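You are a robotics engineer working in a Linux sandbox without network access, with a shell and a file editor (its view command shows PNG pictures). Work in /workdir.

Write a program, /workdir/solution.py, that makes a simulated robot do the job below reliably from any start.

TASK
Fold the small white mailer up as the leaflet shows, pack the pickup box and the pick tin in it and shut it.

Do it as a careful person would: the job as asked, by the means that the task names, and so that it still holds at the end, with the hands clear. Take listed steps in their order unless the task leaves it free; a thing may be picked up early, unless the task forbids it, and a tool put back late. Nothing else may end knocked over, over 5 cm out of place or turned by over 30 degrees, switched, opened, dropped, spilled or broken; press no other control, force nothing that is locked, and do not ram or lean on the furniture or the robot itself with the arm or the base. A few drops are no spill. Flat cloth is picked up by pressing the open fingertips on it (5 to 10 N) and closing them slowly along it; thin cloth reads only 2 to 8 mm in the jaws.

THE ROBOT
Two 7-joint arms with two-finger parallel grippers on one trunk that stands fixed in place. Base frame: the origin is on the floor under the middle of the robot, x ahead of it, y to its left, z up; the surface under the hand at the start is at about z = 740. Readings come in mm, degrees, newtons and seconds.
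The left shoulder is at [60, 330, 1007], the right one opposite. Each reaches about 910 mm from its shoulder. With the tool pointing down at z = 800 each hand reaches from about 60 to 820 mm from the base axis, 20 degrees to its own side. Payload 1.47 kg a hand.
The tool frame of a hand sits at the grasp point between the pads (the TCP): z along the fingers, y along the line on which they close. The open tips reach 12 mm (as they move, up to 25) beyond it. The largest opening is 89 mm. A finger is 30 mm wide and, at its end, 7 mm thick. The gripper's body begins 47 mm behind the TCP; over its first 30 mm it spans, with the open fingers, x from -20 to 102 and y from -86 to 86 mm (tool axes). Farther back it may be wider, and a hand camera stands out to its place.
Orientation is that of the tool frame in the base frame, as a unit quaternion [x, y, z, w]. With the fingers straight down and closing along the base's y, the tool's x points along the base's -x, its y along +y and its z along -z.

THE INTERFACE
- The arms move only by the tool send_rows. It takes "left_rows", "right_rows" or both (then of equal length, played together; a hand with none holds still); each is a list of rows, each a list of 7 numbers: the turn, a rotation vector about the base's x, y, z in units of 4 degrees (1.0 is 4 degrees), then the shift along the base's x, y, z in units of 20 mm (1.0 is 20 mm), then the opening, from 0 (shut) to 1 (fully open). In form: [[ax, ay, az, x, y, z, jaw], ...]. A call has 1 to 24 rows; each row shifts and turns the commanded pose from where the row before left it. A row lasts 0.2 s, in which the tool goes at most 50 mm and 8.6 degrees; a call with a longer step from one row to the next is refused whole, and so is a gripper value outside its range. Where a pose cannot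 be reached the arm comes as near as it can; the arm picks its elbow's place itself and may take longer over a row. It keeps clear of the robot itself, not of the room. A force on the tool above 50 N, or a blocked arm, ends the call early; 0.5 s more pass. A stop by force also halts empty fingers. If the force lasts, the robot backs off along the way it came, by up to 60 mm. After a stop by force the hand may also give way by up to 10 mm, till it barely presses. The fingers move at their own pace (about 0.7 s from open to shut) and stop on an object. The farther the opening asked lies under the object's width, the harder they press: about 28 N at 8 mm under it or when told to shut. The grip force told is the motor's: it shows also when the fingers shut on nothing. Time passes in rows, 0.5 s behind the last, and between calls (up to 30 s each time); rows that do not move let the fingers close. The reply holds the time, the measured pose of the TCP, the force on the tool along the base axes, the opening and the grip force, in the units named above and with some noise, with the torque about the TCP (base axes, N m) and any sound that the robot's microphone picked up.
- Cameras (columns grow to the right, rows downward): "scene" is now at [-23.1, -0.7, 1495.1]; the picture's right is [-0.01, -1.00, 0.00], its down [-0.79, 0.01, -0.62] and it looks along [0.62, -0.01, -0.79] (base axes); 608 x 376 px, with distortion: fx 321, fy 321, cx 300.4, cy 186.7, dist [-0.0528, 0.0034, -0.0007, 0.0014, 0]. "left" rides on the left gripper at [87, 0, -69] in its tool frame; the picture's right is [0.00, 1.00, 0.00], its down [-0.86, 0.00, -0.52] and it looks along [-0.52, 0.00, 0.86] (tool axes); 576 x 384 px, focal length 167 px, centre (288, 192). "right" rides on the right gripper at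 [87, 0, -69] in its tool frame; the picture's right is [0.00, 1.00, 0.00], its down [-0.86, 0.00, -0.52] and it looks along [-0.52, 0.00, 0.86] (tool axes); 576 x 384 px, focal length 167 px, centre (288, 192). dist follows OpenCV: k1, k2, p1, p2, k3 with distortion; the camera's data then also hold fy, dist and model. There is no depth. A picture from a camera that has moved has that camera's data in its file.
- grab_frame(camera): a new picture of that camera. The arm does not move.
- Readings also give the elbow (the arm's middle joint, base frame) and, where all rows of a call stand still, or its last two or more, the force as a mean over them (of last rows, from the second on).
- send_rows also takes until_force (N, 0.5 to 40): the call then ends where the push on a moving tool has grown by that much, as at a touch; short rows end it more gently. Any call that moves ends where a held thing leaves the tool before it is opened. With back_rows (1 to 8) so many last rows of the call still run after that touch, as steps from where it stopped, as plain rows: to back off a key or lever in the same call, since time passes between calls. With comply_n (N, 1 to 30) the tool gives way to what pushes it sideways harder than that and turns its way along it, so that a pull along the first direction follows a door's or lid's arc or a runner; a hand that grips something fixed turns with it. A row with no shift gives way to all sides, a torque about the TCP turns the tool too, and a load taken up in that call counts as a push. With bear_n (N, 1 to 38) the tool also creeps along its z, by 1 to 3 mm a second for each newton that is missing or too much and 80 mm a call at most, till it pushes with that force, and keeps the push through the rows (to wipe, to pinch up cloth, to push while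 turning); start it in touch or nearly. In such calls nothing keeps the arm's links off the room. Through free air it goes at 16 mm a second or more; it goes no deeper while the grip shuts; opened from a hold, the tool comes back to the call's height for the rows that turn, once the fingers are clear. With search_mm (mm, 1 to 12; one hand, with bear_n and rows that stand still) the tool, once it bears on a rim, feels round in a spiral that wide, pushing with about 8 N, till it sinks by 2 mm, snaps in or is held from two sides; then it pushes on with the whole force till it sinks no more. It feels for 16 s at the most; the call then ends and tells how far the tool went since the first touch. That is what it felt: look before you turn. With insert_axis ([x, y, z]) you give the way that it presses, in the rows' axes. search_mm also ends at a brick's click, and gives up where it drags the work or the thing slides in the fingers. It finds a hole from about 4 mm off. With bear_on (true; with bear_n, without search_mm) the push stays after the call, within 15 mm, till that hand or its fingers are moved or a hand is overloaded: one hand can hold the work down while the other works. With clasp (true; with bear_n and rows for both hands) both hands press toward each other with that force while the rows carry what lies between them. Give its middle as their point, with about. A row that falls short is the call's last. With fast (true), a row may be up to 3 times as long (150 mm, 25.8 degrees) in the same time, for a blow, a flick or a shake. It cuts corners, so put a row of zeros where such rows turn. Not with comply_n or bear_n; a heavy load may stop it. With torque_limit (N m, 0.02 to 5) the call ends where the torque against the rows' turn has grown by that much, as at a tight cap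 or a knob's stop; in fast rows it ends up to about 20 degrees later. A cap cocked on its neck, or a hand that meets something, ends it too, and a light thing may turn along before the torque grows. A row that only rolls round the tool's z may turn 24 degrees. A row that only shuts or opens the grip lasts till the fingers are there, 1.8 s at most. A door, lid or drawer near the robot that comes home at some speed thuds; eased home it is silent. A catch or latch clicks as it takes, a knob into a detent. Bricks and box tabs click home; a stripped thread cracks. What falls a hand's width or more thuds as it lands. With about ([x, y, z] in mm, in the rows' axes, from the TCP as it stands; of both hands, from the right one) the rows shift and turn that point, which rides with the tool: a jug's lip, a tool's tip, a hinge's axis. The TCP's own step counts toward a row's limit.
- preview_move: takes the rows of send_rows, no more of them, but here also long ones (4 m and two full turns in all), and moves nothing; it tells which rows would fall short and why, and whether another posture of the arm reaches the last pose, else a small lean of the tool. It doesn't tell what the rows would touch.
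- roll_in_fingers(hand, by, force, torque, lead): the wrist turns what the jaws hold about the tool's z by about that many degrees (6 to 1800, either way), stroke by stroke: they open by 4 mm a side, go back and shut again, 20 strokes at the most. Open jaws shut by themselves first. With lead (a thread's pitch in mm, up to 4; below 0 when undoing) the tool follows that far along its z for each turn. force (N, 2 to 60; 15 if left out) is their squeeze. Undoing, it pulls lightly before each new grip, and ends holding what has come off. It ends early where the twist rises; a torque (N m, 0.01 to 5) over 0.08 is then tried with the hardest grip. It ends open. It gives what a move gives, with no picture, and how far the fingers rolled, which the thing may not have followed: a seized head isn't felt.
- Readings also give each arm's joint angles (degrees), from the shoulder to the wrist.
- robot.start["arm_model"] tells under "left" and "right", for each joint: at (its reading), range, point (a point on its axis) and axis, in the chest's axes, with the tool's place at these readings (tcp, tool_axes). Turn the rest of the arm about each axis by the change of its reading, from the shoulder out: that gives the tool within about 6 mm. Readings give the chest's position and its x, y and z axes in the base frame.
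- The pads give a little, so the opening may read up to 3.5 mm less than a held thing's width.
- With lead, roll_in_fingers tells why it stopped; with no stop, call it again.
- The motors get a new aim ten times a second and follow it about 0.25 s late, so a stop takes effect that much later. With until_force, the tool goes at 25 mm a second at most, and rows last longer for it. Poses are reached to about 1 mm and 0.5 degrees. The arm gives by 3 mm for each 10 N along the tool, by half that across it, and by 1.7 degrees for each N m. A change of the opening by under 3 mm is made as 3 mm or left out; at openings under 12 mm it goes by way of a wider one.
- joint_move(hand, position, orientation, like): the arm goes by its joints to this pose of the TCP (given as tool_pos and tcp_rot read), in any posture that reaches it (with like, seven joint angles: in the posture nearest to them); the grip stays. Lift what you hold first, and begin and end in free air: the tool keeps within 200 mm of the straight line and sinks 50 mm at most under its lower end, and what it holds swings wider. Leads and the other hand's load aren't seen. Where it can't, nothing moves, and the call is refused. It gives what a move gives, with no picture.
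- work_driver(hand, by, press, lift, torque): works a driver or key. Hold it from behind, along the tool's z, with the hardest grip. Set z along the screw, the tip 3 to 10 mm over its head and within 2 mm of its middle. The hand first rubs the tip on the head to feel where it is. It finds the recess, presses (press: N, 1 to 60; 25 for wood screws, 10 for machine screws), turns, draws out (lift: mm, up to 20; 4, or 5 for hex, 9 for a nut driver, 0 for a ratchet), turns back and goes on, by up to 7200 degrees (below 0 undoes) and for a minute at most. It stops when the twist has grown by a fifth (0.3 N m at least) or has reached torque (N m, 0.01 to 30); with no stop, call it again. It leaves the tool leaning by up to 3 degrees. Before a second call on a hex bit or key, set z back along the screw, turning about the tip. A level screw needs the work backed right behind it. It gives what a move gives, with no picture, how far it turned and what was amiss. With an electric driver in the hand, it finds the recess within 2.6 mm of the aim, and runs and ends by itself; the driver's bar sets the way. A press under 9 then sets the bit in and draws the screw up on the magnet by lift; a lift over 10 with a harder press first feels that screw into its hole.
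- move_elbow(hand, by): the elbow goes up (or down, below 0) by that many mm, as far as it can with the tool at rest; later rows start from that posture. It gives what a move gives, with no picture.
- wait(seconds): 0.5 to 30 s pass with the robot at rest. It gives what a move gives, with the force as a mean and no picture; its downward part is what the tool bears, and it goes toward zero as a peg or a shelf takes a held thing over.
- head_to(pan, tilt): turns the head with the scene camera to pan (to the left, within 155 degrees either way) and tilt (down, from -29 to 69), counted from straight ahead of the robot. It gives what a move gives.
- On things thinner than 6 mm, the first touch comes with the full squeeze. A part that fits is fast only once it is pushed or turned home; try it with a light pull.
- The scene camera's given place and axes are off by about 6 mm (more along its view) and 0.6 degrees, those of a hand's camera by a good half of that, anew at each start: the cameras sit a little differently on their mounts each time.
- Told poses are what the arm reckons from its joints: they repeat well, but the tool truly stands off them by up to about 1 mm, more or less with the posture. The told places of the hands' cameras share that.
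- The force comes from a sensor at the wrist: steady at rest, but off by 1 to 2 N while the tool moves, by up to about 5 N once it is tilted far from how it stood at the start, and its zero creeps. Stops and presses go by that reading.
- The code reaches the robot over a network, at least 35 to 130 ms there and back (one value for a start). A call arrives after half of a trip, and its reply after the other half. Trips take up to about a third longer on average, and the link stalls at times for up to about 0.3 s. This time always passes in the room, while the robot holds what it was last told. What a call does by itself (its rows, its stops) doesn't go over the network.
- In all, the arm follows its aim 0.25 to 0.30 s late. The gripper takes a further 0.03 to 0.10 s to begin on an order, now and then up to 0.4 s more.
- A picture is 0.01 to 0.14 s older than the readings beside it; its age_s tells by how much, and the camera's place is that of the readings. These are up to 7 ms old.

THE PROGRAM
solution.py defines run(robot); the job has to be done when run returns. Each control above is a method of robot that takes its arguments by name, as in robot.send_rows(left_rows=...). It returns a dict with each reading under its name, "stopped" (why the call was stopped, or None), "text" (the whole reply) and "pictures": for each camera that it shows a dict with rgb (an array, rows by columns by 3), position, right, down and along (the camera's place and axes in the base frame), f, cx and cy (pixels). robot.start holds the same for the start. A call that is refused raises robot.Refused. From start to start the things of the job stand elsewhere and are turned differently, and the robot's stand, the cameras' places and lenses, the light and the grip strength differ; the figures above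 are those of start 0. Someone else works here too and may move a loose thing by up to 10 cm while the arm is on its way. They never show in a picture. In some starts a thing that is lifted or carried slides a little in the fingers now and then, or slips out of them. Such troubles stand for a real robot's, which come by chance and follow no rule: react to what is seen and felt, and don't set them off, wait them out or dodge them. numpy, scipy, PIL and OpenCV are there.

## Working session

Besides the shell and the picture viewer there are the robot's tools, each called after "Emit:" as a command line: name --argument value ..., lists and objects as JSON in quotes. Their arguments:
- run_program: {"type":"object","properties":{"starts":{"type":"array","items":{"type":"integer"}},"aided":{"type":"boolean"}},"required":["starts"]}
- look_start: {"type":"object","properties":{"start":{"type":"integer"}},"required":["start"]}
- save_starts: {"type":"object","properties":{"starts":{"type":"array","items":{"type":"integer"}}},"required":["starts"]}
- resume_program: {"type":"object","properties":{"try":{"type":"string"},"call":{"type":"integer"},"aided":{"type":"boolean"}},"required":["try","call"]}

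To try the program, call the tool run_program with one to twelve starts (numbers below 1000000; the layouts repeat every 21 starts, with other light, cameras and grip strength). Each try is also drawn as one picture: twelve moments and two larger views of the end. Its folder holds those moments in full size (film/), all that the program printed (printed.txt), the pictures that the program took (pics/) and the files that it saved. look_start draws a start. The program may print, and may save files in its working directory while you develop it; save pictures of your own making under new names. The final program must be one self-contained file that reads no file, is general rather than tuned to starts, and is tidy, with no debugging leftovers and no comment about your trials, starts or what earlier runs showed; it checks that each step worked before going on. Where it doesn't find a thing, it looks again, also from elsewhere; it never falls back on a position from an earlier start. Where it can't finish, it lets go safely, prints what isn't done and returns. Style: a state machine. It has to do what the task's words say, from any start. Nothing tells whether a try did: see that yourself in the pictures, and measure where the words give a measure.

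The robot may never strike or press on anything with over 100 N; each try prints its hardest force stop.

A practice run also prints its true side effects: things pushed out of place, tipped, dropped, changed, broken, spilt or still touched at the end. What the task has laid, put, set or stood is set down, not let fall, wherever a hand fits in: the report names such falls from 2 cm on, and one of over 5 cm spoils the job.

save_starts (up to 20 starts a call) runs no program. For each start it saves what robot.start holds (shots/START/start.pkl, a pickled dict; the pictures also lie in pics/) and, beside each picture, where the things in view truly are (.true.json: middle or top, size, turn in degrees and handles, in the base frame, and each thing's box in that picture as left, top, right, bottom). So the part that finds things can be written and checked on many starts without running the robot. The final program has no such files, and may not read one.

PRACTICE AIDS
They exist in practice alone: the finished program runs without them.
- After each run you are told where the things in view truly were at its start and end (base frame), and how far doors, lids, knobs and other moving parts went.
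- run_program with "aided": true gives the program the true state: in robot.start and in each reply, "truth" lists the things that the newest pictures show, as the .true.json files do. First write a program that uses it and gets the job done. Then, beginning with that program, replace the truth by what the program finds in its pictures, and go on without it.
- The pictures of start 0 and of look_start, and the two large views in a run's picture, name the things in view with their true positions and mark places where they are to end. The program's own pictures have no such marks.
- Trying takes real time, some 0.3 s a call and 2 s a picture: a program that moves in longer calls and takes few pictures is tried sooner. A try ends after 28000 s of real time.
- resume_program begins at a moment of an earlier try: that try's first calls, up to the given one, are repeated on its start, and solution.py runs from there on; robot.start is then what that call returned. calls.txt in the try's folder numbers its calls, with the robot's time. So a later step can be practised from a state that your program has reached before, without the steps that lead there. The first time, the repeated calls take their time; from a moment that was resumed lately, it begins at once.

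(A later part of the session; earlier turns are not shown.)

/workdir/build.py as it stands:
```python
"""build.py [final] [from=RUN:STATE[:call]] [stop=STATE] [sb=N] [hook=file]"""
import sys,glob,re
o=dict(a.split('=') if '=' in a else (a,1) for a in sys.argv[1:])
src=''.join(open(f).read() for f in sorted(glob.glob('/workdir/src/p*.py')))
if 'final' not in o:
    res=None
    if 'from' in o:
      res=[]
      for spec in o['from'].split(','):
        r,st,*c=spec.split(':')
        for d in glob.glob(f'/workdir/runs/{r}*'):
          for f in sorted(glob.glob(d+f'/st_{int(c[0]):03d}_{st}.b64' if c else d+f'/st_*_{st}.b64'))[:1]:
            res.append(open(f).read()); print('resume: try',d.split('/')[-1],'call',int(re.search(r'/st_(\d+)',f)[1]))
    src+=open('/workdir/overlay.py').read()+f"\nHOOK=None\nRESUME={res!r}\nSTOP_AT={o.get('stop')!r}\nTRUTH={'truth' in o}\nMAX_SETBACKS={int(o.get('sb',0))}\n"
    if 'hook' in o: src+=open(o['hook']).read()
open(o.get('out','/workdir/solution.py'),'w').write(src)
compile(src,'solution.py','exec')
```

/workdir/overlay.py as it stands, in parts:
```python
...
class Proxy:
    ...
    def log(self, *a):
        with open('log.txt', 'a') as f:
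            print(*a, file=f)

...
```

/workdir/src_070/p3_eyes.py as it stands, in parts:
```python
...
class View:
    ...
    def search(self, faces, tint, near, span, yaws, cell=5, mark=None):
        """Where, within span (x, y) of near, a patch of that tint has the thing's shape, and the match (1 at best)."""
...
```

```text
truly, parts that move: small white mailer right front ear turns from 90 (shut) to 0 (open) degrees: -0 at the start, -54.1 to 157.7 on the way, 89.5 at the end; small white mailer right wall top turns from 90 (shut) to 0 (open) degrees: 0 at the start, -0.1 to 99 on the way, 88 at the end; small white mailer right inner wall turns from 90 (shut) to 0 (open) degrees: 0 at the start, -0.1 to 109.9 on the way, 91.3 at the end; small white mailer right outer wall turns from 90 (shut) to 0 (open) degrees: -0 at the start, -0.3 to 90.4 on the way, 89.5 at the end; small white mailer left front ear turns from 90 (shut) to 0 (open) degrees: -0 at the start, -54.1 to 153.7 on the way, 89.5 at the end; small white mailer right back ear turns from 90 (shut) to 0 (open) degrees: 0 at the start, -43.7 to 153.1 on the way, 89.5 at the end; small white mailer front wall turns from 90 (shut) to 0 (open) degrees: 0 at the start, 0 to 154.8 on the way, 89.2 at the end; small white mailer left wall top turns from 90 (shut) to 0 (open) degrees: 0 at the start, -0.1 to 98.9 on the way, 89.8 at the end
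The mailer is folded, packed and shut.
end t 611.5 calls 312 T=88 L=91 B=91 F=89 rbe=90 rfe=90 lbe=90 lfe=90 ro=90 lo=90 rt=88 li=89 lt=90 rw=88 ri=91 lw=90

start 144: the program ran to its end; ended at 575 s after 294 calls; force stops 1, the hardest at 50 N; side effects: none; picture: runs/078_start144/film.png
truly, at the start (base frame, mm): small white mailer middle [511.0, -25.0, 741.0], turned -99.0 degrees; pickup box middle [515.0, 314.0, 749.0], turned -84.0 degrees; small white mailer inside top [515.0, -26.0, 743.0], turned -99.0 degrees; pick tin middle [503.0, -298.0, 748.0], turned -18.0 degrees; small white mailer right inner wall middle [483.0, -206.0, 741.0], turned to 0.0 degrees (shut 90.0, open 0.0); small white mailer right back ear middle [576.0, -145.0, 741.0], turned to 0.0 degrees (shut 90.0, open 0.0); small white mailer right wall top middle [488.0, -174.0, 741.0], turned to 0.0 degrees (shut 90.0, open 0.0); small white mailer right lid wing middle [660.0, -148.0, 741.0], turned to 0.0 degrees (shut 90.0, open 0.0); small white mailer right outer wall middle [493.0, -142.0, 741.0], turned to -0.0 degrees (shut 90.0, open 0.0); small white mailer left front ear middle [447.0, 95.0, 741.0], turned to -0.0 degrees (shut 90.0, open 0.0); small white mailer left wall top middle [534.0, 124.0, 741.0], turned to 0.0 degrees (shut 90.0, open 0.0); small white mailer left inner wall middle [539.0, 156.0, 741.0], turned to 0.0 degrees (shut 90.0, open 0.0); small white mailer left outer wall middle [529.0, 92.0, 741.0], turned to -0.0 degrees (shut 90.0, open 0.0); small white mailer front wall middle [429.0, -12.0, 741.0], turned to 0.0 degrees (shut 90.0, open 0.0); small white mailer right front ear middle [413.0, -120.0, 741.0], turned to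 -0.0 degrees (shut 90.0, open 0.0); small white mailer back wall middle [594.0, -38.0, 741.0], turned to -0.0 degrees (shut 90.0, open 0.0)
truly, at the end (base frame, mm): small white mailer right wall top middle [474.0, -74.0, 801.0], turned to 86.2 degrees (shut 90.0, open 0.0); small white mailer left wall top middle [476.0, 96.0, 801.0], turned to 89.3 degrees (shut 90.0, open 0.0); small white mailer right outer wall middle [474.0, -77.0, 771.0], turned to 89.5 degrees (shut 90.0, open 0.0); small white mailer left outer wall middle [476.0, 100.0, 771.0], turned to 89.5 degrees (shut 90.0, open 0.0); small white mailer right inner wall middle [474.0, -70.0, 772.0], turned to 93.1 degrees (shut 90.0, open 0.0); small white mailer left inner wall middle [476.0, 93.0, 772.0], turned to 90.0 degrees (shut 90.0, open 0.0); small white mailer lid middle [476.0, 11.0, 798.0], turned to 91.4 degrees (shut 90.0, open 0.0); small white mailer front wall middle [421.0, 12.0, 771.0], turned to 89.2 degrees (shut 90.0, open 0.0); small white mailer tuck flap middle [424.0, 12.0, 770.0], turned to 88.2 degrees (shut 90.0, open 0.0); mailer leaflet middle [725.0, 395.0, 873.0], turned -87.0 degrees; small white mailer back wall middle [529.0, 10.0, 771.0], turned to 91.2 degrees (shut 90.0, open 0.0)
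truly, parts that move: small white mailer right inner wall turns from 90 (shut) to 0 (open) degrees: 0 at the start, 0 to 109.4 on the way, 93.1 at the end; small white mailer right back ear turns from 90 (shut) to 0 (open) degrees: 0 at the start, -40.8 to 155 on the way, 89.5 at the end; small white mailer right wall top turns from 90 (shut) to 0 (open) degrees: 0 at the start, 0 to 99.1 on the way, 86.2 at the end; small white mailer right lid wing turns from 90 (shut) to 0 (open) degrees: 0 at the start, -1.5 to 172 on the way, 89 at the end; small white mailer right outer wall turns from 90 (shut) to 0 (open) degrees: -0 at the start, -0.2 to 90.4 on the way, 89.5 at the end; small white mailer left front ear turns from 90 (shut) to 0 (open) degrees: -0 at the start, -56.2 to 153.3 on the way, 89.5 at the end; small white mailer left wall top turns from 90 (shut) to 0 (open) degrees: 0 at the start, 0 to 99.2 on the way, 89.3 at the end; small white mailer left inner wall turns from 90 (shut) to 0 (open) degrees: 0 at the start, 0 to 109.9 on the way, 90 at the end
The mailer is folded, packed and shut.
end t 574.7 calls 294 T=88 L=91 B=91 F=89 lbe=90 rbe=90 rfe=90 lfe=90 ro=90 lo=90 li=90 lt=90 rw=88 ri=93 rt=86 lw=90

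start 145: the program ran to its end; ended at 620 s after 314 calls; force stops 1, the hardest at 50 N; side effects: none; picture: runs/078_start145/film.png
truly, at the start (base frame, mm): small white mailer middle [569.0, -111.0, 741.0], turned -82.0 degrees; pickup box middle [610.0, 199.0, 749.0], turned -77.0 degrees; small white mailer inside top [573.0, -111.0, 743.0], turned -82.0 degrees; pick tin middle [636.0, -392.0, 748.0], turned 12.0 degrees; small white mailer right inner wall middle [593.0, -293.0, 741.0], turned to 0.0 degrees (shut 90.0, open 0.0); small white mailer right wall top middle [589.0, -261.0, 741.0], turned to 0.0 degrees (shut 90.0, open 0.0); small white mailer right front ear middle [502.0, -230.0, 741.0], turned to -0.0 degrees (shut 90.0, open 0.0); small white mailer right outer wall middle [584.0, -228.0, 741.0], turned to -0.0 degrees (shut 90.0, open 0.0); small white mailer right back ear middle [665.0, -208.0, 741.0], turned to 0.0 degrees (shut 90.0, open 0.0); small white mailer front wall middle [486.0, -123.0, 741.0], turned to 0.0 degrees (shut 90.0, open 0.0); small white mailer right lid wing middle [746.0, -187.0, 741.0], turned to 0.0 degrees (shut 90.0, open 0.0); small white mailer back wall middle [652.0, -100.0, 741.0], turned to -0.0 degrees (shut 90.0, open 0.0); lamp jewel middle [498.0, -280.0, 585.0], turned -90.0 degrees; small white mailer left front ear middle [473.0, -15.0, 741.0], turned to -0.0 degrees (shut 90.0, open 0.0); small white mailer lid middle [733.0, -89.0, 741.0], turned to -0.0 degrees (shut 90.0, open 0.0); fuse cap middle [498.0, -200.0, 587.0], turned -90.0 degrees
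truly, at the end (base frame, mm): small white mailer left wall top middle [494.0, 97.0, 800.0], turned to 94.2 degrees (shut 90.0, open 0.0); small white mailer right wall top middle [492.0, -73.0, 800.0], turned to 91.4 degrees (shut 90.0, open 0.0); small white mailer left outer wall middle [494.0, 101.0, 771.0], turned to 89.6 degrees (shut 90.0, open 0.0); small white mailer right outer wall middle [492.0, -76.0, 771.0], turned to 89.5 degrees (shut 90.0, open 0.0); small white mailer left inner wall middle [494.0, 93.0, 771.0], turned to 85.1 degrees (shut 90.0, open 0.0); small white mailer right inner wall middle [492.0, -69.0, 771.0], turned to 88.0 degrees (shut 90.0, open 0.0); small white mailer lid middle [493.0, 12.0, 798.0], turned to 91.4 degrees (shut 90.0, open 0.0); small white mailer front wall middle [438.0, 13.0, 771.0], turned to 89.3 degrees (shut 90.0, open 0.0); small white mailer tuck flap middle [441.0, 13.0, 770.0], turned to 88.1 degrees (shut 90.0, open 0.0); small white mailer back wall middle [546.0, 12.0, 771.0], turned to 91.1 degrees (shut 90.0, open 0.0); mailer leaflet middle [828.0, 282.0, 873.0], turned -95.0 degrees; preamp valve middle [498.0, 175.0, 608.0], turned -81.0 degrees; lamp jewel middle [498.0, -280.0, 585.0], turned -90.0 degrees; fuse cap middle [498.0, -200.0, 587.0], turned -90.0 degrees
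truly, parts that move: small white mailer right inner wall turns from 90 (shut) to 0 (open) degrees: 0 at the start, 0 to 109.4 on the way, 88 at the end; small white mailer right wall top turns from 90 (shut) to 0 (open) degrees: 0 at the start, 0 to 99 on the way, 91.4 at the end; small white mailer right front ear turns from 90 (shut) to 0 (open) degrees: -0 at the start, -51.6 to 154.1 on the way, 89.5 at the end; small white mailer right outer wall turns from 90 (shut) to 0 (open) degrees: -0 at the start, -1.4 to 90.4 on the way, 89.5 at the end; small white mailer right back ear turns from 90 (shut) to 0 (open) degrees: 0 at the start, -43.2 to 153.5 on the way, 89.5 at the end; small white mailer front wall turns from 90 (shut) to 0 (open) degrees: 0 at the start, 0 to 154 on the way, 89.3 at the end; small white mailer right lid wing turns from 90 (shut) to 0 (open) degrees: 0 at the start, -0.9 to 172 on the way, 89 at the end; small white mailer back wall turns from 90 (shut) to 0 (open) degrees: -0 at the start, -0 to 151.7 on the way, 91.1 at the end
The mailer is folded, packed and shut.
end t 620.3 calls 314 ro=90 rbe=90 T=88 L=91 B=91 F=89 lbe=90 rfe=90 lfe=90 li=86 lt=95 lo=90 rw=88 ri=88 rt=92 lw=90

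start 146: the program ran to its end; ended at 594 s after 316 calls; force stops 0; side effects: none; picture: runs/078_start146/film.png
truly, at the start (base frame, mm): small white mailer middle [563.0, 43.0, 741.0], turned -90.0 degrees; pickup box middle [575.0, 417.0, 749.0], turned -91.0 degrees; small white mailer inside top [567.0, 43.0, 743.0], turned -90.0 degrees; pick tin middle [580.0, -210.0, 748.0], turned 0.0 degrees; small white mailer left inner wall middle [562.0, 226.0, 741.0], turned to 0.0 degrees (shut 90.0, open 0.0); small white mailer left wall top middle [562.0, 193.0, 741.0], turned to 0.0 degrees (shut 90.0, open 0.0); small white mailer left outer wall middle [562.0, 161.0, 741.0], turned to -0.0 degrees (shut 90.0, open 0.0); small white mailer left front ear middle [480.0, 151.0, 741.0], turned to -0.0 degrees (shut 90.0, open 0.0); small white mailer left back ear middle [644.0, 151.0, 741.0], turned to 0.0 degrees (shut 90.0, open 0.0); mailer leaflet middle [788.0, 498.0, 873.0], turned -96.0 degrees; small white mailer left lid wing middle [728.0, 142.0, 741.0], turned to 0.0 degrees (shut 90.0, open 0.0); small white mailer right front ear middle [481.0, -66.0, 741.0], turned to -0.0 degrees (shut 90.0, open 0.0); small white mailer front wall middle [479.0, 42.0, 741.0], turned to 0.0 degrees (shut 90.0, open 0.0); small white mailer back wall middle [646.0, 43.0, 741.0], turned to -0.0 degrees (shut 90.0, open 0.0); small white mailer right wall top middle [563.0, -108.0, 741.0], turned to 0.0 degrees (shut 90.0, open 0.0); small white mailer right inner wall middle [563.0, -141.0, 741.0], turned to 0.0 degrees (shut 90.0, open 0.0)
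truly, at the end (base frame, mm): small white mailer left wall top middle [483.0, 98.0, 800.0], turned to 92.2 degrees (shut 90.0, open 0.0); small white mailer right wall top middle [481.0, -72.0, 800.0], turned to 90.6 degrees (shut 90.0, open 0.0); small white mailer left outer wall middle [483.0, 102.0, 771.0], turned to 89.5 degrees (shut 90.0, open 0.0); small white mailer right outer wall middle [481.0, -75.0, 771.0], turned to 89.5 degrees (shut 90.0, open 0.0); small white mailer left inner wall middle [483.0, 95.0, 771.0], turned to 87.1 degrees (shut 90.0, open 0.0); small white mailer right inner wall middle [481.0, -68.0, 771.0], turned to 88.7 degrees (shut 90.0, open 0.0); small white mailer lid middle [483.0, 13.0, 798.0], turned to 91.3 degrees (shut 90.0, open 0.0); small white mailer front wall middle [428.0, 14.0, 771.0], turned to 89.2 degrees (shut 90.0, open 0.0); small white mailer back wall middle [536.0, 13.0, 771.0], turned to 91.2 degrees (shut 90.0, open 0.0)
truly, parts that move: small white mailer left inner wall turns from 90 (shut) to 0 (open) degrees: 0 at the start, 0 to 108.9 on the way, 87.1 at the end; small white mailer left wall top turns from 90 (shut) to 0 (open) degrees: 0 at the start, 0 to 98.9 on the way, 92.2 at the end; small white mailer left outer wall turns from 90 (shut) to 0 (open) degrees: -0 at the start, -0 to 90.5 on the way, 89.5 at the end; small white mailer left front ear turns from 90 (shut) to 0 (open) degrees: -0 at the start, -55.2 to 154.8 on the way, 89.5 at the end; small white mailer left back ear turns from 90 (shut) to 0 (open) degrees: 0 at the start, -38 to 153.1 on the way, 89.5 at the end; small white mailer left lid wing turns from 90 (shut) to 0 (open) degrees: 0 at the start, 0 to 172 on the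 way, 89.7 at the end; small white mailer right front ear turns from 90 (shut) to 0 (open) degrees: -0 at the start, -55.2 to 154.4 on the way, 89.5 at the end; small white mailer front wall turns from 90 (shut) to 0 (open) degrees: 0 at the start, 0 to 155.2 on the way, 89.2 at the end
The mailer is folded, packed and shut.
end t 594.4 calls 316 T=88 L=91 B=91 F=89 lbe=90 rbe=90 rfe=90 lfe=90 ro=89 lo=90 li=87 lt=93 rw=88 ri=89 rt=91 lw=90
```

```bash
cd /workdir; cp -r src src_078; python3 - <<'E'
import glob,re
for d in sorted(glob.glob('/workdir/runs/078*')):
    L=open(d+'/log.txt').read().split('\n')
    on=False;out=[]
    for l in L:
        if l.startswith('===== LIFT_FRONT'): on=True; out.append(re.search(r'B=\d+',l)[0] if 'B=' in l else '?')
        elif l.startswith('====='): on=False
        if on and re.search(r'lift_front:\d+  \|R',l) and 'M@' in l: out.append(l.split('#')[1][:32])
    print(d[-3:],*out)
    for l in L:
        if 'stopped in row' in l and 'as much as' not in l: print('     ',re.sub(r'\|[lrLR] \S+ ','|',l)[:190])
E
python3 lg.py 078_start141 262 282 | cut -c1-200
```

```text
127 B=75  M@554,15,763,-79,20 T=-2 L=-20 
      173 325.1 left_wall:1475>brace_end_walls:1460  |F0.3,-0.5,3.6 w57.7 # rbe=79 rfe=78 rw=-1 B=84 >> stopped in row 5 (right hand): the held thing left the tool
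129 B=76  M@509,78,762,-78,20 T=-3 L=-21   M@508,78,764,-78,23 F=0 T=-1 lb
      51 83.8 back_wall:1268>crease:1036  |F3.4,0.1,3.9 w0.0 # M@509,80,741,-79,0 B=131 L=-9 rbe=-1 ro=0 >> stopped in row 16 (left hand): the force on the tool passed its limit at 50 N (the readi
131 B=70  M@508,31,763,-80,20 T=-5 L=-14   M@506,31,764,-80,24 F=-1 T=-1
133 B=74  M@509,32,763,-79,20 T=-4 L=-18   M@509,32,765,-79,23 F=-0 T=-1
135 B=74  M@506,29,763,-79,19 T=-2 L=-21   M@506,28,765,-80,22 T=-1
137 B=71  M@444,27,763,-79,20 T=-4 L=-15   M@443,27,764,-79,23 F=-0 T=-1 r
      39 62.9 turn_blank:1193  |F-1.1,0.7,2.9 w0.0 |F-1.5,-1.3,0.7 w0.0 # M@470,53,742,-7,0 >> stopped in row 7 (left hand): the force on the tool passed its limit at 50 N (the readings are from a
      40 64.5 turn_blank:1193  |F-0.6,0.6,2.4 w0.0 |F-0.7,-1.1,0.5 w0.0 # M@463,47,742,-28,0 rbe=1 >> stopped in row 5 (left hand): the force on the tool passed its limit at 50 N (the readings are
139 B=74  M@492,33,764,-80,19 T=-2 L=-21   M@493,33,766,-80,22 rbe=-14 lbe
      24 39.5 turn_blank:1174>make_room:1102  |F-0.1,0.1,0.3 w18.7 # tin@609,-276,748,-2,0 >> stopped in row 3 (right hand): the held thing left the tool
141 B=77  M@441,31,764,-79,18 L=-25 B=66 
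      266 503.0 pack_tin:1559>pack:1519  |F-0.3,-0.2,0.0 w0.0 # tin@519,-305,748,50,0 >> stopped in row 6 (right hand): the held thing left the tool
143 B=77  M@492,35,764,-79,19 L=-27 B=68 
      68 117.2 back_wall:1268>crease:1036  |F3.5,-1.1,4.8 w0.0 # M@493,36,741,-79,0 B=134 L=-14 rbe=-1 rfe=1 >> stopped in row 16 (left hand): the force on the tool passed its limit at 50 N (the r
144 B=77  M@444,80,764,-78,19 L=-24 B=67 
      50 86.7 back_wall:1268>crease:1036  |F-2.6,-2.6,5.2 w0.0 |F2.5,-1.0,4.3 w0.0 # M@445,81,741,-79,0 B=133 L=-12 lbe=-1 >> stopped in row 16 (left hand): the force on the tool passed its limit 
145 B=78  M@506,-13,762,-79,19 T=-1 L=-25  M@506,-12,765,-79,23 F=1
      68 118.6 back_wall:1268>crease:1036  |F3.4,-0.7,5.0 w0.0 # M@508,-10,741,-79,0 B=132 L=-10 rbe=-1 >> stopped in row 16 (left hand): the force on the tool passed its limit at 50 N (the readin
      178 331.8 left_wall:1476>roll_inner_wall:1422  |F0.1,-0.5,-0.1 w36.3 # M@495,-8,741,0,0 li=54 lo=89 lt=98 rfe=83 rbe=78 B=88 >> stopped in row 10 (left hand): the held thing left the tool
      179 333.0 left_wall:1476>roll_inner_wall:1422  |F0.4,-0.2,-0.7 w36.3 |F-0.1,-0.9,3.3 w63.3 # rbe=79 B=88 >> stopped in row 1 (left hand): the held thing left the tool
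146 B=74  M@493,30,765,-80,21 T=-2 L=-19   M@493,30,766,-80,22 T=-1 lbe=-1
      175 307.6 left_wall:1475>brace_end_walls:1460  |F0.0,-0.4,3.7 w55.3 # lbe=90 B=89 >> stopped in row 4 (right hand): the held thing left the tool
##### 078_start141
264 pack:1511>pick:1135  |R 1,-0,5 F0,1,-0 w49.1 # tin@507,-406,751,17,0
265 pack_tin:1559>pack:1513  |R 0,-0,38 F0,0,-0 w49.1 # tin@508,-406,785,17,0
266 pack_tin:1559>pack:1519  |R 6,-231,39 F-0,-0,0.0 # tin@519,-305,748,50,0 >> stopped in row 6 (right hand): the held thing left the tool
!!!!! SETBACK the thing slipped out of the fingers
===== PACK_TIN after call 272 lfe=90 rbe=90 L=-23 B=89 F=90 lbe=90 rfe=90 ro=90 rt=85 li=87 lt=93 lo=90 ri=94
   locate: err 0.3,1.2,0.7 before 0.9,-0.6,0.6
283 540.6 park_both:1009>park:1001  |R 0.7,-269.5,250.5 F-0.3,-0.2,0.0 w12.1 #
```

View /workdir/runs/078_start141/film.png

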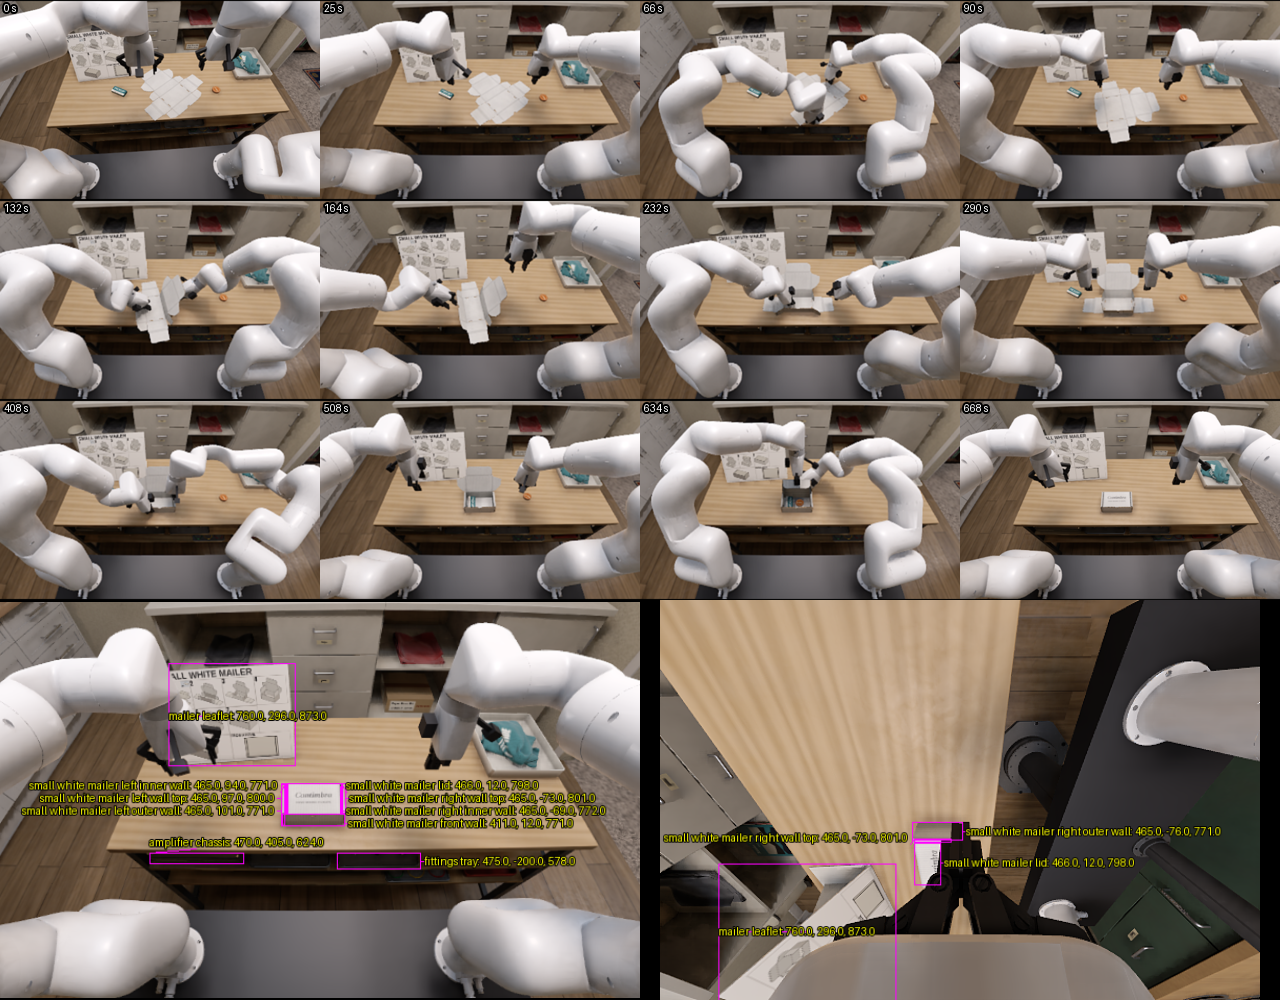

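```bash
cd /workdir && python3 build.py final && cp solution.py final_079.py && sed -n '/def lift_front/,/return State.FRONT_WALL$/p;' solution.py | head -5; sed -n '/views = self.look_along_the_middle/,/def front_wall/p' solution.py; awk 'length>125' solution.py | wc -l; python3 -m pyflakes solution.py 2>&1 | head -5
```

```text
    def lift_front(self):
        """Tips the mailer back by its flap, so that the left hand can pinch the front wall and bend it up."""
        arms = self.arms
        if "front" in self.folds:
            return State.FRONT_WALL
        views = self.look_along_the_middle()
        if self.make_room(views):
            return self.state
        sag = 0 if self.bare(views, {"back": 55}) else 18

        def on_flap_end(tipped, clear=0, lift=0):
            point = vec(89, 0, 165) + clear * vec(sind(34), 0, cosd(34))
            return Way(vec(54 - 0.6 * lift, 0, lift) + turn(Y, tipped) @ point, upright(Y, X, 34 + tipped), step=15)

        def on_wall(tipped, angle, radius=38):
            crease = vec(54 - 108 * cosd(tipped), -28, 2.5 + 108 * sind(tipped))
            return Way(crease + radius * vec(-cosd(angle), 0, sind(angle)), upright(Y, -X, 90 - angle), step=15)

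        arms.move({RIGHT: [on_flap_end(sag, 70).but(jaw=60, step=40), on_flap_end(sag)],
                   LEFT: [on_wall(23, 23, 100).but(jaw=50, step=40)]})
        self.pinch(RIGHT, "flap")
        if sag:  # A back wall that has sunk is bent up again, or it would not lever the base up.
            arms.go(RIGHT, *map(on_flap_end, (9, 0, -10, -20, -10, 0)))
        arms.go(RIGHT, on_flap_end(11, lift=8), on_flap_end(22, lift=12), on_flap_end(33, lift=12))
        arms.go(LEFT, on_wall(23, 23))
        self.pinch(LEFT, "front wall")
        arms.go(RIGHT, Way(jaw=50, rows=3), on_flap_end(33, 60, 12), Way((240, 0, 200)), Way((220, 0, 270), upright(Y)))
        self.folds["front"] = 58
        self.loose.add("front")
        arms.go(LEFT, on_wall(15, 35), on_wall(7, 48), *(on_wall(0, angle) for angle in (60, 80, 100, 120, 100, 80, 62)))
        arms.go(LEFT, Way(jaw=40, rows=3), on_wall(0, 62, 120))
        return State.FRONT_WALL

    def front_wall(self):
1
python3.13: No module named pyflakes
```

Emit:
run_program --starts '[200,201,202,203,204,205,206,207,208,209,210,211]' --aided false

```text
start 200: the program ran to its end; ended at 758 s after 391 calls; force stops 1, the hardest at 50 N; side effects: none; picture: runs/079_start200/film.png
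truly, at the start (base frame, mm): small white mailer middle [477.0, 61.0, 741.0], turned -75.0 degrees; pickup box middle [517.0, 435.0, 749.0], turned -95.0 degrees; small white mailer inside top [481.0, 62.0, 743.0], turned -75.0 degrees; pick tin middle [517.0, -207.0, 748.0], turned 10.0 degrees; small white mailer right front ear middle [426.0, -66.0, 741.0], turned to -0.0 degrees (shut 90.0, open 0.0); small white mailer left inner wall middle [429.0, 237.0, 741.0], turned to 0.0 degrees (shut 90.0, open 0.0); small white mailer left wall top middle [438.0, 206.0, 741.0], turned to 0.0 degrees (shut 90.0, open 0.0); small white mailer right inner wall middle [525.0, -116.0, 741.0], turned to 0.0 degrees (shut 90.0, open 0.0); small white mailer right wall top middle [517.0, -85.0, 741.0], turned to 0.0 degrees (shut 90.0, open 0.0); small white mailer left outer wall middle [446.0, 174.0, 741.0], turned to -0.0 degrees (shut 90.0, open 0.0); small white mailer right outer wall middle [508.0, -53.0, 741.0], turned to -0.0 degrees (shut 90.0, open 0.0); small white mailer left back ear middle [528.0, 187.0, 741.0], turned to 0.0 degrees (shut 90.0, open 0.0); small white mailer left front ear middle [369.0, 144.0, 741.0], turned to -0.0 degrees (shut 90.0, open 0.0); small white mailer front wall middle [397.0, 39.0, 741.0], turned to 0.0 degrees (shut 90.0, open 0.0); small white mailer right back ear middle [585.0, -23.0, 741.0], turned to 0.0 degrees (shut 90.0, open 0.0); small white mailer left lid wing middle [611.0, 199.0, 741.0], turned to 0.0 degrees (shut 90.0, open 0.0)
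truly, at the end (base frame, mm): small white mailer left wall top middle [455.0, 99.0, 801.0], turned to 82.7 degrees (shut 90.0, open 0.0); small white mailer right wall top middle [454.0, -71.0, 800.0], turned to 93.3 degrees (shut 90.0, open 0.0); small white mailer left outer wall middle [455.0, 102.0, 771.0], turned to 89.6 degrees (shut 90.0, open 0.0); small white mailer right outer wall middle [454.0, -75.0, 771.0], turned to 89.5 degrees (shut 90.0, open 0.0); small white mailer left inner wall middle [455.0, 95.0, 772.0], turned to 96.6 degrees (shut 90.0, open 0.0); small white mailer right lid wing middle [455.0, -64.0, 777.0], turned to 89.0 degrees (shut 90.0, open 0.0); small white mailer right inner wall middle [454.0, -68.0, 771.0], turned to 86.0 degrees (shut 90.0, open 0.0); small white mailer lid middle [455.0, 14.0, 798.0], turned to 91.3 degrees (shut 90.0, open 0.0); small white mailer front wall middle [400.0, 14.0, 771.0], turned to 89.2 degrees (shut 90.0, open 0.0); small white mailer tuck flap middle [403.0, 14.0, 770.0], turned to 88.3 degrees (shut 90.0, open 0.0); small white mailer back wall middle [508.0, 13.0, 771.0], turned to 91.2 degrees (shut 90.0, open 0.0); mailer leaflet middle [741.0, 490.0, 873.0], turned -96.0 degrees; valve tray middle [475.0, 295.0, 579.0], turned -90.0 degrees
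truly, parts that move: small white mailer right front ear turns from 90 (shut) to 0 (open) degrees: -0 at the start, -67.8 to 155.1 on the way, 89.5 at the end; small white mailer left inner wall turns from 90 (shut) to 0 (open) degrees: 0 at the start, 0 to 110.4 on the way, 96.6 at the end; small white mailer left wall top turns from 90 (shut) to 0 (open) degrees: 0 at the start, 0 to 99.3 on the way, 82.7 at the end; small white mailer right inner wall turns from 90 (shut) to 0 (open) degrees: 0 at the start, 0 to 109.4 on the way, 86 at the end; small white mailer right wall top turns from 90 (shut) to 0 (open) degrees: 0 at the start, 0 to 99 on the way, 93.3 at the end; small white mailer left outer wall turns from 90 (shut) to 0 (open) degrees: -0 at the start, -0 to 90.4 on the way, 89.6 at the end; small white mailer right outer wall turns from 90 (shut) to 0 (open) degrees: -0 at the start, -0.2 to 90.4 on the way, 89.5 at the end; small white mailer left back ear turns from 90 (shut) to 0 (open) degrees: 0 at the start, -46.3 to 154.1 on the way, 89.5 at the end
LEFT_WALL: the tabs did not click home
LEFT_WALL: the end walls do not stand upright
The mailer is folded, packed and shut.

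start 201: the program ran to its end; ended at 641 s after 332 calls; force stops 1, the hardest at 50 N; side effects: none; picture: runs/079_start201/film.png
truly, at the start (base frame, mm): small white mailer middle [585.0, -64.0, 741.0], turned -113.0 degrees; pickup box middle [581.0, 257.0, 749.0], turned -89.0 degrees; small white mailer inside top [589.0, -65.0, 743.0], turned -113.0 degrees; pick tin middle [560.0, -340.0, 748.0], turned 17.0 degrees; small white mailer right inner wall middle [513.0, -232.0, 741.0], turned to 0.0 degrees (shut 90.0, open 0.0); small white mailer right wall top middle [526.0, -203.0, 741.0], turned to 0.0 degrees (shut 90.0, open 0.0); small white mailer right outer wall middle [539.0, -172.0, 741.0], turned to -0.0 degrees (shut 90.0, open 0.0); small white mailer right front ear middle [467.0, -132.0, 741.0], turned to -0.0 degrees (shut 90.0, open 0.0); small white mailer left front ear middle [552.0, 68.0, 741.0], turned to -0.0 degrees (shut 90.0, open 0.0); small white mailer right back ear middle [618.0, -196.0, 741.0], turned to 0.0 degrees (shut 90.0, open 0.0); small white mailer front wall middle [508.0, -31.0, 741.0], turned to 0.0 degrees (shut 90.0, open 0.0); small white mailer left outer wall middle [631.0, 45.0, 741.0], turned to -0.0 degrees (shut 90.0, open 0.0); small white mailer left wall top middle [644.0, 75.0, 741.0], turned to 0.0 degrees (shut 90.0, open 0.0); small white mailer left inner wall middle [657.0, 105.0, 741.0], turned to 0.0 degrees (shut 90.0, open 0.0); small white mailer right lid wing middle [699.0, -220.0, 741.0], turned to 0.0 degrees (shut 90.0, open 0.0); small white mailer back wall middle [662.0, -97.0, 741.0], turned to -0.0 degrees (shut 90.0, open 0.0)
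truly, at the end (base frame, mm): small white mailer right wall top middle [481.0, -75.0, 801.0], turned to 89.5 degrees (shut 90.0, open 0.0); small white mailer left wall top middle [482.0, 95.0, 800.0], turned to 91.8 degrees (shut 90.0, open 0.0); small white mailer right outer wall middle [480.0, -79.0, 771.0], turned to 89.5 degrees (shut 90.0, open 0.0); small white mailer left outer wall middle [482.0, 99.0, 771.0], turned to 89.5 degrees (shut 90.0, open 0.0); small white mailer right inner wall middle [481.0, -71.0, 772.0], turned to 89.8 degrees (shut 90.0, open 0.0); small white mailer left inner wall middle [482.0, 91.0, 771.0], turned to 87.5 degrees (shut 90.0, open 0.0); small white mailer lid middle [482.0, 10.0, 798.0], turned to 91.3 degrees (shut 90.0, open 0.0); small white mailer front wall middle [427.0, 11.0, 771.0], turned to 89.2 degrees (shut 90.0, open 0.0); small white mailer tuck flap middle [430.0, 10.0, 770.0], turned to 88.2 degrees (shut 90.0, open 0.0); small white mailer back wall middle [535.0, 10.0, 771.0], turned to 91.2 degrees (shut 90.0, open 0.0); mailer leaflet middle [777.0, 377.0, 873.0], turned -96.0 degrees
truly, parts that move: small white mailer right inner wall turns from 90 (shut) to 0 (open) degrees: 0 at the start, -0.1 to 109.9 on the way, 89.8 at the end; small white mailer right wall top turns from 90 (shut) to 0 (open) degrees: 0 at the start, 0 to 99.1 on the way, 89.5 at the end; small white mailer right outer wall turns from 90 (shut) to 0 (open) degrees: -0 at the start, -0.3 to 90.4 on the way, 89.5 at the end; small white mailer right front ear turns from 90 (shut) to 0 (open) degrees: -0 at the start, -54.9 to 157.8 on the way, 89.5 at the end; small white mailer left front ear turns from 90 (shut) to 0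 (open) degrees: -0 at the start, -54.9 to 154.4 on the way, 89.5 at the end; small white mailer right back ear turns from 90 (shut) to 0 (open) degrees: 0 at the start, -39.2 to 152.8 on the way, 89.5 at the end; small white mailer front wall turns from 90 (shut) to 0 (open) degrees: 0 at the start, 0 to 155.1 on the way, 89.2 at the end; small white mailer left outer wall turns from 90 (shut) to 0 (open) degrees: -0 at the start, -0 to 90.5 on the way, 89.5 at the end
The mailer is folded, packed and shut.

start 202: the program ran to its end; ended at 598 s after 314 calls; force stops 0; side effects: none; picture: runs/079_start202/film.png
truly, at the start (base frame, mm): small white mailer middle [545.0, 4.0, 741.0], turned -95.0 degrees; pickup box middle [581.0, 384.0, 749.0], turned -105.0 degrees; small white mailer inside top [549.0, 4.0, 743.0], turned -95.0 degrees; pick tin middle [580.0, -260.0, 748.0], turned 0.0 degrees; small white mailer left inner wall middle [561.0, 187.0, 741.0], turned to 0.0 degrees (shut 90.0, open 0.0); small white mailer left wall top middle [558.0, 155.0, 741.0], turned to 0.0 degrees (shut 90.0, open 0.0); small white mailer left front ear middle [473.0, 120.0, 741.0], turned to -0.0 degrees (shut 90.0, open 0.0); small white mailer left outer wall middle [555.0, 122.0, 741.0], turned to -0.0 degrees (shut 90.0, open 0.0); small white mailer left back ear middle [636.0, 105.0, 741.0], turned to 0.0 degrees (shut 90.0, open 0.0); small white mailer right front ear middle [454.0, -97.0, 741.0], turned to -0.0 degrees (shut 90.0, open 0.0); small white mailer right inner wall middle [529.0, -178.0, 741.0], turned to 0.0 degrees (shut 90.0, open 0.0); small white mailer right wall top middle [532.0, -146.0, 741.0], turned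 to 0.0 degrees (shut 90.0, open 0.0); small white mailer front wall middle [462.0, 12.0, 741.0], turned to 0.0 degrees (shut 90.0, open 0.0); small white mailer right outer wall middle [535.0, -113.0, 741.0], turned to -0.0 degrees (shut 90.0, open 0.0); small white mailer right back ear middle [617.0, -111.0, 741.0], turned to 0.0 degrees (shut 90.0, open 0.0); small white mailer left lid wing middle [719.0, 88.0, 741.0], turned to 0.0 degrees (shut 90.0, open 0.0)
truly, at the end (base frame, mm): small white mailer left wall top middle [483.0, 98.0, 800.0], turned to 93.0 degrees (shut 90.0, open 0.0); small white mailer right wall top middle [482.0, -73.0, 800.0], turned to 91.5 degrees (shut 90.0, open 0.0); small white mailer left outer wall middle [483.0, 101.0, 771.0], turned to 89.5 degrees (shut 90.0, open 0.0); small white mailer right outer wall middle [482.0, -76.0, 771.0], turned to 89.5 degrees (shut 90.0, open 0.0); small white mailer left inner wall middle [483.0, 94.0, 771.0], turned to 86.3 degrees (shut 90.0, open 0.0); small white mailer right inner wall middle [482.0, -69.0, 771.0], turned to 87.9 degrees (shut 90.0, open 0.0); small white mailer lid middle [483.0, 12.0, 798.0], turned to 91.3 degrees (shut 90.0, open 0.0); small white mailer front wall middle [428.0, 13.0, 771.0], turned to 89.2 degrees (shut 90.0, open 0.0); small white mailer tuck flap middle [431.0, 13.0, 770.0], turned to 88.2 degrees (shut 90.0, open 0.0); small white mailer back wall middle [536.0, 12.0, 771.0], turned to 91.2 degrees (shut 90.0, open 0.0); mailer leaflet middle [791.0, 475.0, 873.0], turned -88.0 degrees; lamp jewel middle [448.0, -130.0, 585.0], turned -90.0 degrees
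truly, parts that move: small white mailer left inner wall turns from 90 (shut) to 0 (open) degrees: 0 at the start, 0 to 108.7 on the way, 86.3 at the end; small white mailer left wall top turns from 90 (shut) to 0 (open) degrees: 0 at the start, 0 to 98.9 on the way, 93 at the end; small white mailer left front ear turns from 90 (shut) to 0 (open) degrees: -0 at the start, -55.1 to 153.8 on the way, 89.5 at the end; small white mailer left outer wall turns from 90 (shut) to 0 (open) degrees: -0 at the start, -0 to 90.5 on the way, 89.5 at the end; small white mailer left back ear turns from 90 (shut) to 0 (open) degrees: 0 at the start, -41.9 to 153.7 on the way, 89.5 at the end; small white mailer right front ear turns from 90 (shut) to 0 (open) degrees: -0 at the start, -55.1 to 157.8 on the way, 89.5 at the end; small white mailer right inner wall turns from 90 (shut) to 0 (open) degrees: 0 at the start, 0 to 109.5 on the way, 87.9 at the end; small white mailer right wall top turns from 90 (shut) to 0 (open) degrees: 0 at the start, 0 to 99.1 on the way, 91.5 at the end
The mailer is folded, packed and shut.

start 203: the program ran to its end; ended at 622 s after 311 calls; force stops 1, the hardest at 50 N; side effects: none; picture: runs/079_start203/film.png
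truly, at the start (base frame, mm): small white mailer middle [568.0, 80.0, 741.0], turned 147.0 degrees; pickup box middle [577.0, 349.0, 749.0], turned -105.0 degrees; small white mailer inside top [566.0, 76.0, 743.0], turned 147.0 degrees; pick tin middle [569.0, -256.0, 748.0], turned 1.0 degrees; small white mailer tuck flap middle [436.0, -125.0, 741.0], turned to -0.0 degrees (shut 90.0, open 0.0); small white mailer lid middle [478.0, -60.0, 741.0], turned to -0.0 degrees (shut 90.0, open 0.0); small white mailer left lid wing middle [561.0, -113.0, 741.0], turned to 0.0 degrees (shut 90.0, open 0.0); small white mailer right lid wing middle [395.0, -7.0, 741.0], turned to 0.0 degrees (shut 90.0, open 0.0); small white mailer back wall middle [523.0, 9.0, 741.0], turned to -0.0 degrees (shut 90.0, open 0.0); small white mailer left back ear middle [615.0, -48.0, 741.0], turned to 0.0 degrees (shut 90.0, open 0.0); small white mailer right back ear middle [432.0, 69.0, 741.0], turned to 0.0 degrees (shut 90.0, open 0.0); small white mailer right inner wall middle [414.0, 179.0, 741.0], turned to 0.0 degrees (shut 90.0, open 0.0); small white mailer right wall top middle [441.0, 161.0, 741.0], turned to 0.0 degrees (shut 90.0, open 0.0); small white mailer right outer wall middle [469.0, 143.0, 741.0], turned to -0.0 degrees (shut 90.0, open 0.0); small white mailer right front ear middle [521.0, 207.0, 741.0], turned to -0.0 degrees (shut 90.0, open 0.0); small white mailer left outer wall middle [667.0, 16.0, 741.0], turned to -0.0 degrees (shut 90.0, open 0.0)
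truly, at the end (base frame, mm): small white mailer left wall top middle [482.0, 98.0, 801.0], turned to 90.3 degrees (shut 90.0, open 0.0); small white mailer right wall top middle [481.0, -72.0, 801.0], turned to 88.6 degrees (shut 90.0, open 0.0); small white mailer left outer wall middle [482.0, 101.0, 771.0], turned to 89.5 degrees (shut 90.0, open 0.0); small white mailer right outer wall middle [481.0, -76.0, 771.0], turned to 89.5 degrees (shut 90.0, open 0.0); small white mailer left inner wall middle [482.0, 94.0, 771.0], turned to 89.0 degrees (shut 90.0, open 0.0); small white mailer right inner wall middle [481.0, -69.0, 772.0], turned to 90.7 degrees (shut 90.0, open 0.0); small white mailer lid middle [482.0, 13.0, 798.0], turned to 91.3 degrees (shut 90.0, open 0.0); small white mailer front wall middle [427.0, 13.0, 771.0], turned to 89.2 degrees (shut 90.0, open 0.0); small white mailer back wall middle [535.0, 12.0, 771.0], turned to 91.2 degrees (shut 90.0, open 0.0); mailer leaflet middle [787.0, 465.0, 873.0], turned -86.0 degrees
truly, parts that move: small white mailer tuck flap turns from 90 (shut) to 0 (open) degrees: -0 at the start, -4.5 to 109.8 on the way, 88.2 at the end; small white mailer lid turns from 90 (shut) to 0 (open) degrees: -0 at the start, -35.6 to 91.4 on the way, 91.3 at the end; small white mailer left lid wing turns from 90 (shut) to 0 (open) degrees: 0 at the start, -0.7 to 172 on the way, 89.9 at the end; small white mailer right lid wing turns from 90 (shut) to 0 (open) degrees: 0 at the start, -1.5 to 172 on the way, 89 at the end; small white mailer back wall turns from 90 (shut) to 0 (open) degrees: -0 at the start, -0.2 to 146.3 on the way, 91.2 at the end; small white mailer left back ear turns from 90 (shut) to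 0 (open) degrees: 0 at the start, -24.6 to 153.9 on the way, 89.5 at the end; small white mailer right back ear turns from 90 (shut) to 0 (open) degrees: 0 at the start, -24.6 to 152 on the way, 89.5 at the end; small white mailer right inner wall turns from 90 (shut) to 0 (open) degrees: 0 at the start, 0 to 108.7 on the way, 90.7 at the end
The mailer is folded, packed and shut.

start 204: the program ran to its end; ended at 621 s after 313 calls; force stops 1, the hardest at 50 N; side effects: none; picture: runs/079_start204/film.png
truly, at the start (base frame, mm): small white mailer middle [492.0, -144.0, 741.0], turned -53.0 degrees; pickup box middle [542.0, 209.0, 749.0], turned -119.0 degrees; small white mailer inside top [495.0, -142.0, 743.0], turned -53.0 degrees; pick tin middle [509.0, -405.0, 748.0], turned 17.0 degrees; small white mailer right front ear middle [493.0, -281.0, 741.0], turned to -0.0 degrees (shut 90.0, open 0.0); small white mailer right outer wall middle [564.0, -238.0, 741.0], turned to -0.0 degrees (shut 90.0, open 0.0); small white mailer right wall top middle [584.0, -264.0, 741.0], turned to 0.0 degrees (shut 90.0, open 0.0); small white mailer right inner wall middle [603.0, -290.0, 741.0], turned to 0.0 degrees (shut 90.0, open 0.0); small white mailer front wall middle [426.0, -195.0, 741.0], turned to 0.0 degrees (shut 90.0, open 0.0); small white mailer left back ear middle [491.0, -8.0, 741.0], turned to 0.0 degrees (shut 90.0, open 0.0); small white mailer left inner wall middle [381.0, 1.0, 741.0], turned to 0.0 degrees (shut 90.0, open 0.0); small white mailer left wall top middle [400.0, -25.0, 741.0], turned to 0.0 degrees (shut 90.0, open 0.0); small white mailer left lid wing middle [564.0, 35.0, 741.0], turned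 to 0.0 degrees (shut 90.0, open 0.0); small white mailer left outer wall middle [420.0, -51.0, 741.0], turned to -0.0 degrees (shut 90.0, open 0.0); small white mailer right back ear middle [623.0, -181.0, 741.0], turned to 0.0 degrees (shut 90.0, open 0.0); small white mailer back wall middle [559.0, -94.0, 741.0], turned to -0.0 degrees (shut 90.0, open 0.0)
truly, at the end (base frame, mm): small white mailer left wall top middle [473.0, 97.0, 800.0], turned to 91.9 degrees (shut 90.0, open 0.0); small white mailer right wall top middle [471.0, -74.0, 801.0], turned to 89.1 degrees (shut 90.0, open 0.0); small white mailer left outer wall middle [473.0, 100.0, 771.0], turned to 89.5 degrees (shut 90.0, open 0.0); small white mailer right outer wall middle [471.0, -77.0, 771.0], turned to 89.5 degrees (shut 90.0, open 0.0); small white mailer left inner wall middle [473.0, 93.0, 771.0], turned to 87.4 degrees (shut 90.0, open 0.0); small white mailer right inner wall middle [471.0, -70.0, 772.0], turned to 90.2 degrees (shut 90.0, open 0.0); small white mailer lid middle [472.0, 12.0, 798.0], turned to 91.3 degrees (shut 90.0, open 0.0); small white mailer front wall middle [417.0, 12.0, 771.0], turned to 89.2 degrees (shut 90.0, open 0.0); small white mailer tuck flap middle [420.0, 12.0, 770.0], turned to 88.2 degrees (shut 90.0, open 0.0); small white mailer back wall middle [525.0, 11.0, 771.0], turned to 91.2 degrees (shut 90.0, open 0.0); mailer leaflet middle [760.0, 296.0, 873.0], turned -86.0 degrees; amplifier chassis middle [470.0, 405.0, 624.0], turned -90.0 degrees; fittings tray middle [475.0, -200.0, 578.0], turned -90.0 degrees
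truly, parts that move: small white mailer right front ear turns from 90 (shut) to 0 (open) degrees: -0 at the start, -61.7 to 154.5 on the way, 89.5 at the end; small white mailer right outer wall turns from 90 (shut) to 0 (open) degrees: -0 at the start, -0.4 to 90.4 on the way, 89.5 at the end; small white mailer right wall top turns from 90 (shut) to 0 (open) degrees: 0 at the start, 0 to 98.3 on the way, 89.1 at the end; small white mailer right inner wall turns from 90 (shut) to 0 (open) degrees: 0 at the start, 0 to 108.1 on the way, 90.2 at the end; small white mailer front wall turns from 90 (shut) to 0 (open) degrees: 0 at the start, -0.1 to 156.9 on the way, 89.2 at the end; small white mailer left back ear turns from 90 (shut) to 0 (open) degrees: 0 at the start, -26 to 152.2 on the way, 89.5 at the end; small white mailer left inner wall turns from 90 (shut) to 0 (open) degrees: 0 at the start, 0 to 109.9 on the way, 87.4 at the end; small white mailer left wall top turns from 90 (shut) to 0 (open) degrees: 0 at the start, 0 to 99.1 on the way, 91.9 at the end
The mailer is folded, packed and shut.

start 205: the program ran to its end; ended at 610 s after 311 calls; force stops 0; side effects: none; picture: runs/079_start205/film.png
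truly, at the start (base frame, mm): small white mailer middle [471.0, -55.0, 741.0], turned -97.0 degrees; pickup box middle [539.0, 278.0, 749.0], turned -98.0 degrees; small white mailer inside top [475.0, -56.0, 743.0], turned -97.0 degrees; pick tin middle [532.0, -305.0, 748.0], turned 9.0 degrees; small white mailer left inner wall middle [494.0, 127.0, 741.0], turned to 0.0 degrees (shut 90.0, open 0.0); small white mailer left wall top middle [490.0, 95.0, 741.0], turned to 0.0 degrees (shut 90.0, open 0.0); small white mailer left outer wall middle [486.0, 62.0, 741.0], turned to -0.0 degrees (shut 90.0, open 0.0); small white mailer left back ear middle [566.0, 43.0, 741.0], turned to 0.0 degrees (shut 90.0, open 0.0); small white mailer left front ear middle [403.0, 63.0, 741.0], turned to -0.0 degrees (shut 90.0, open 0.0); small white mailer left lid wing middle [648.0, 22.0, 741.0], turned to 0.0 degrees (shut 90.0, open 0.0); small white mailer right wall top middle [453.0, -205.0, 741.0], turned to 0.0 degrees (shut 90.0, open 0.0); small white mailer right inner wall middle [449.0, -237.0, 741.0], turned to 0.0 degrees (shut 90.0, open 0.0); small white mailer right outer wall middle [457.0, -172.0, 741.0], turned to -0.0 degrees (shut 90.0, open 0.0); small white mailer right front ear middle [376.0, -153.0, 741.0], turned to -0.0 degrees (shut 90.0, open 0.0); small white mailer right back ear middle [539.0, -173.0, 741.0], turned to 0.0 degrees (shut 90.0, open 0.0); small white mailer back wall middle [554.0, -65.0, 741.0], turned to -0.0 degrees (shut 90.0, open 0.0)
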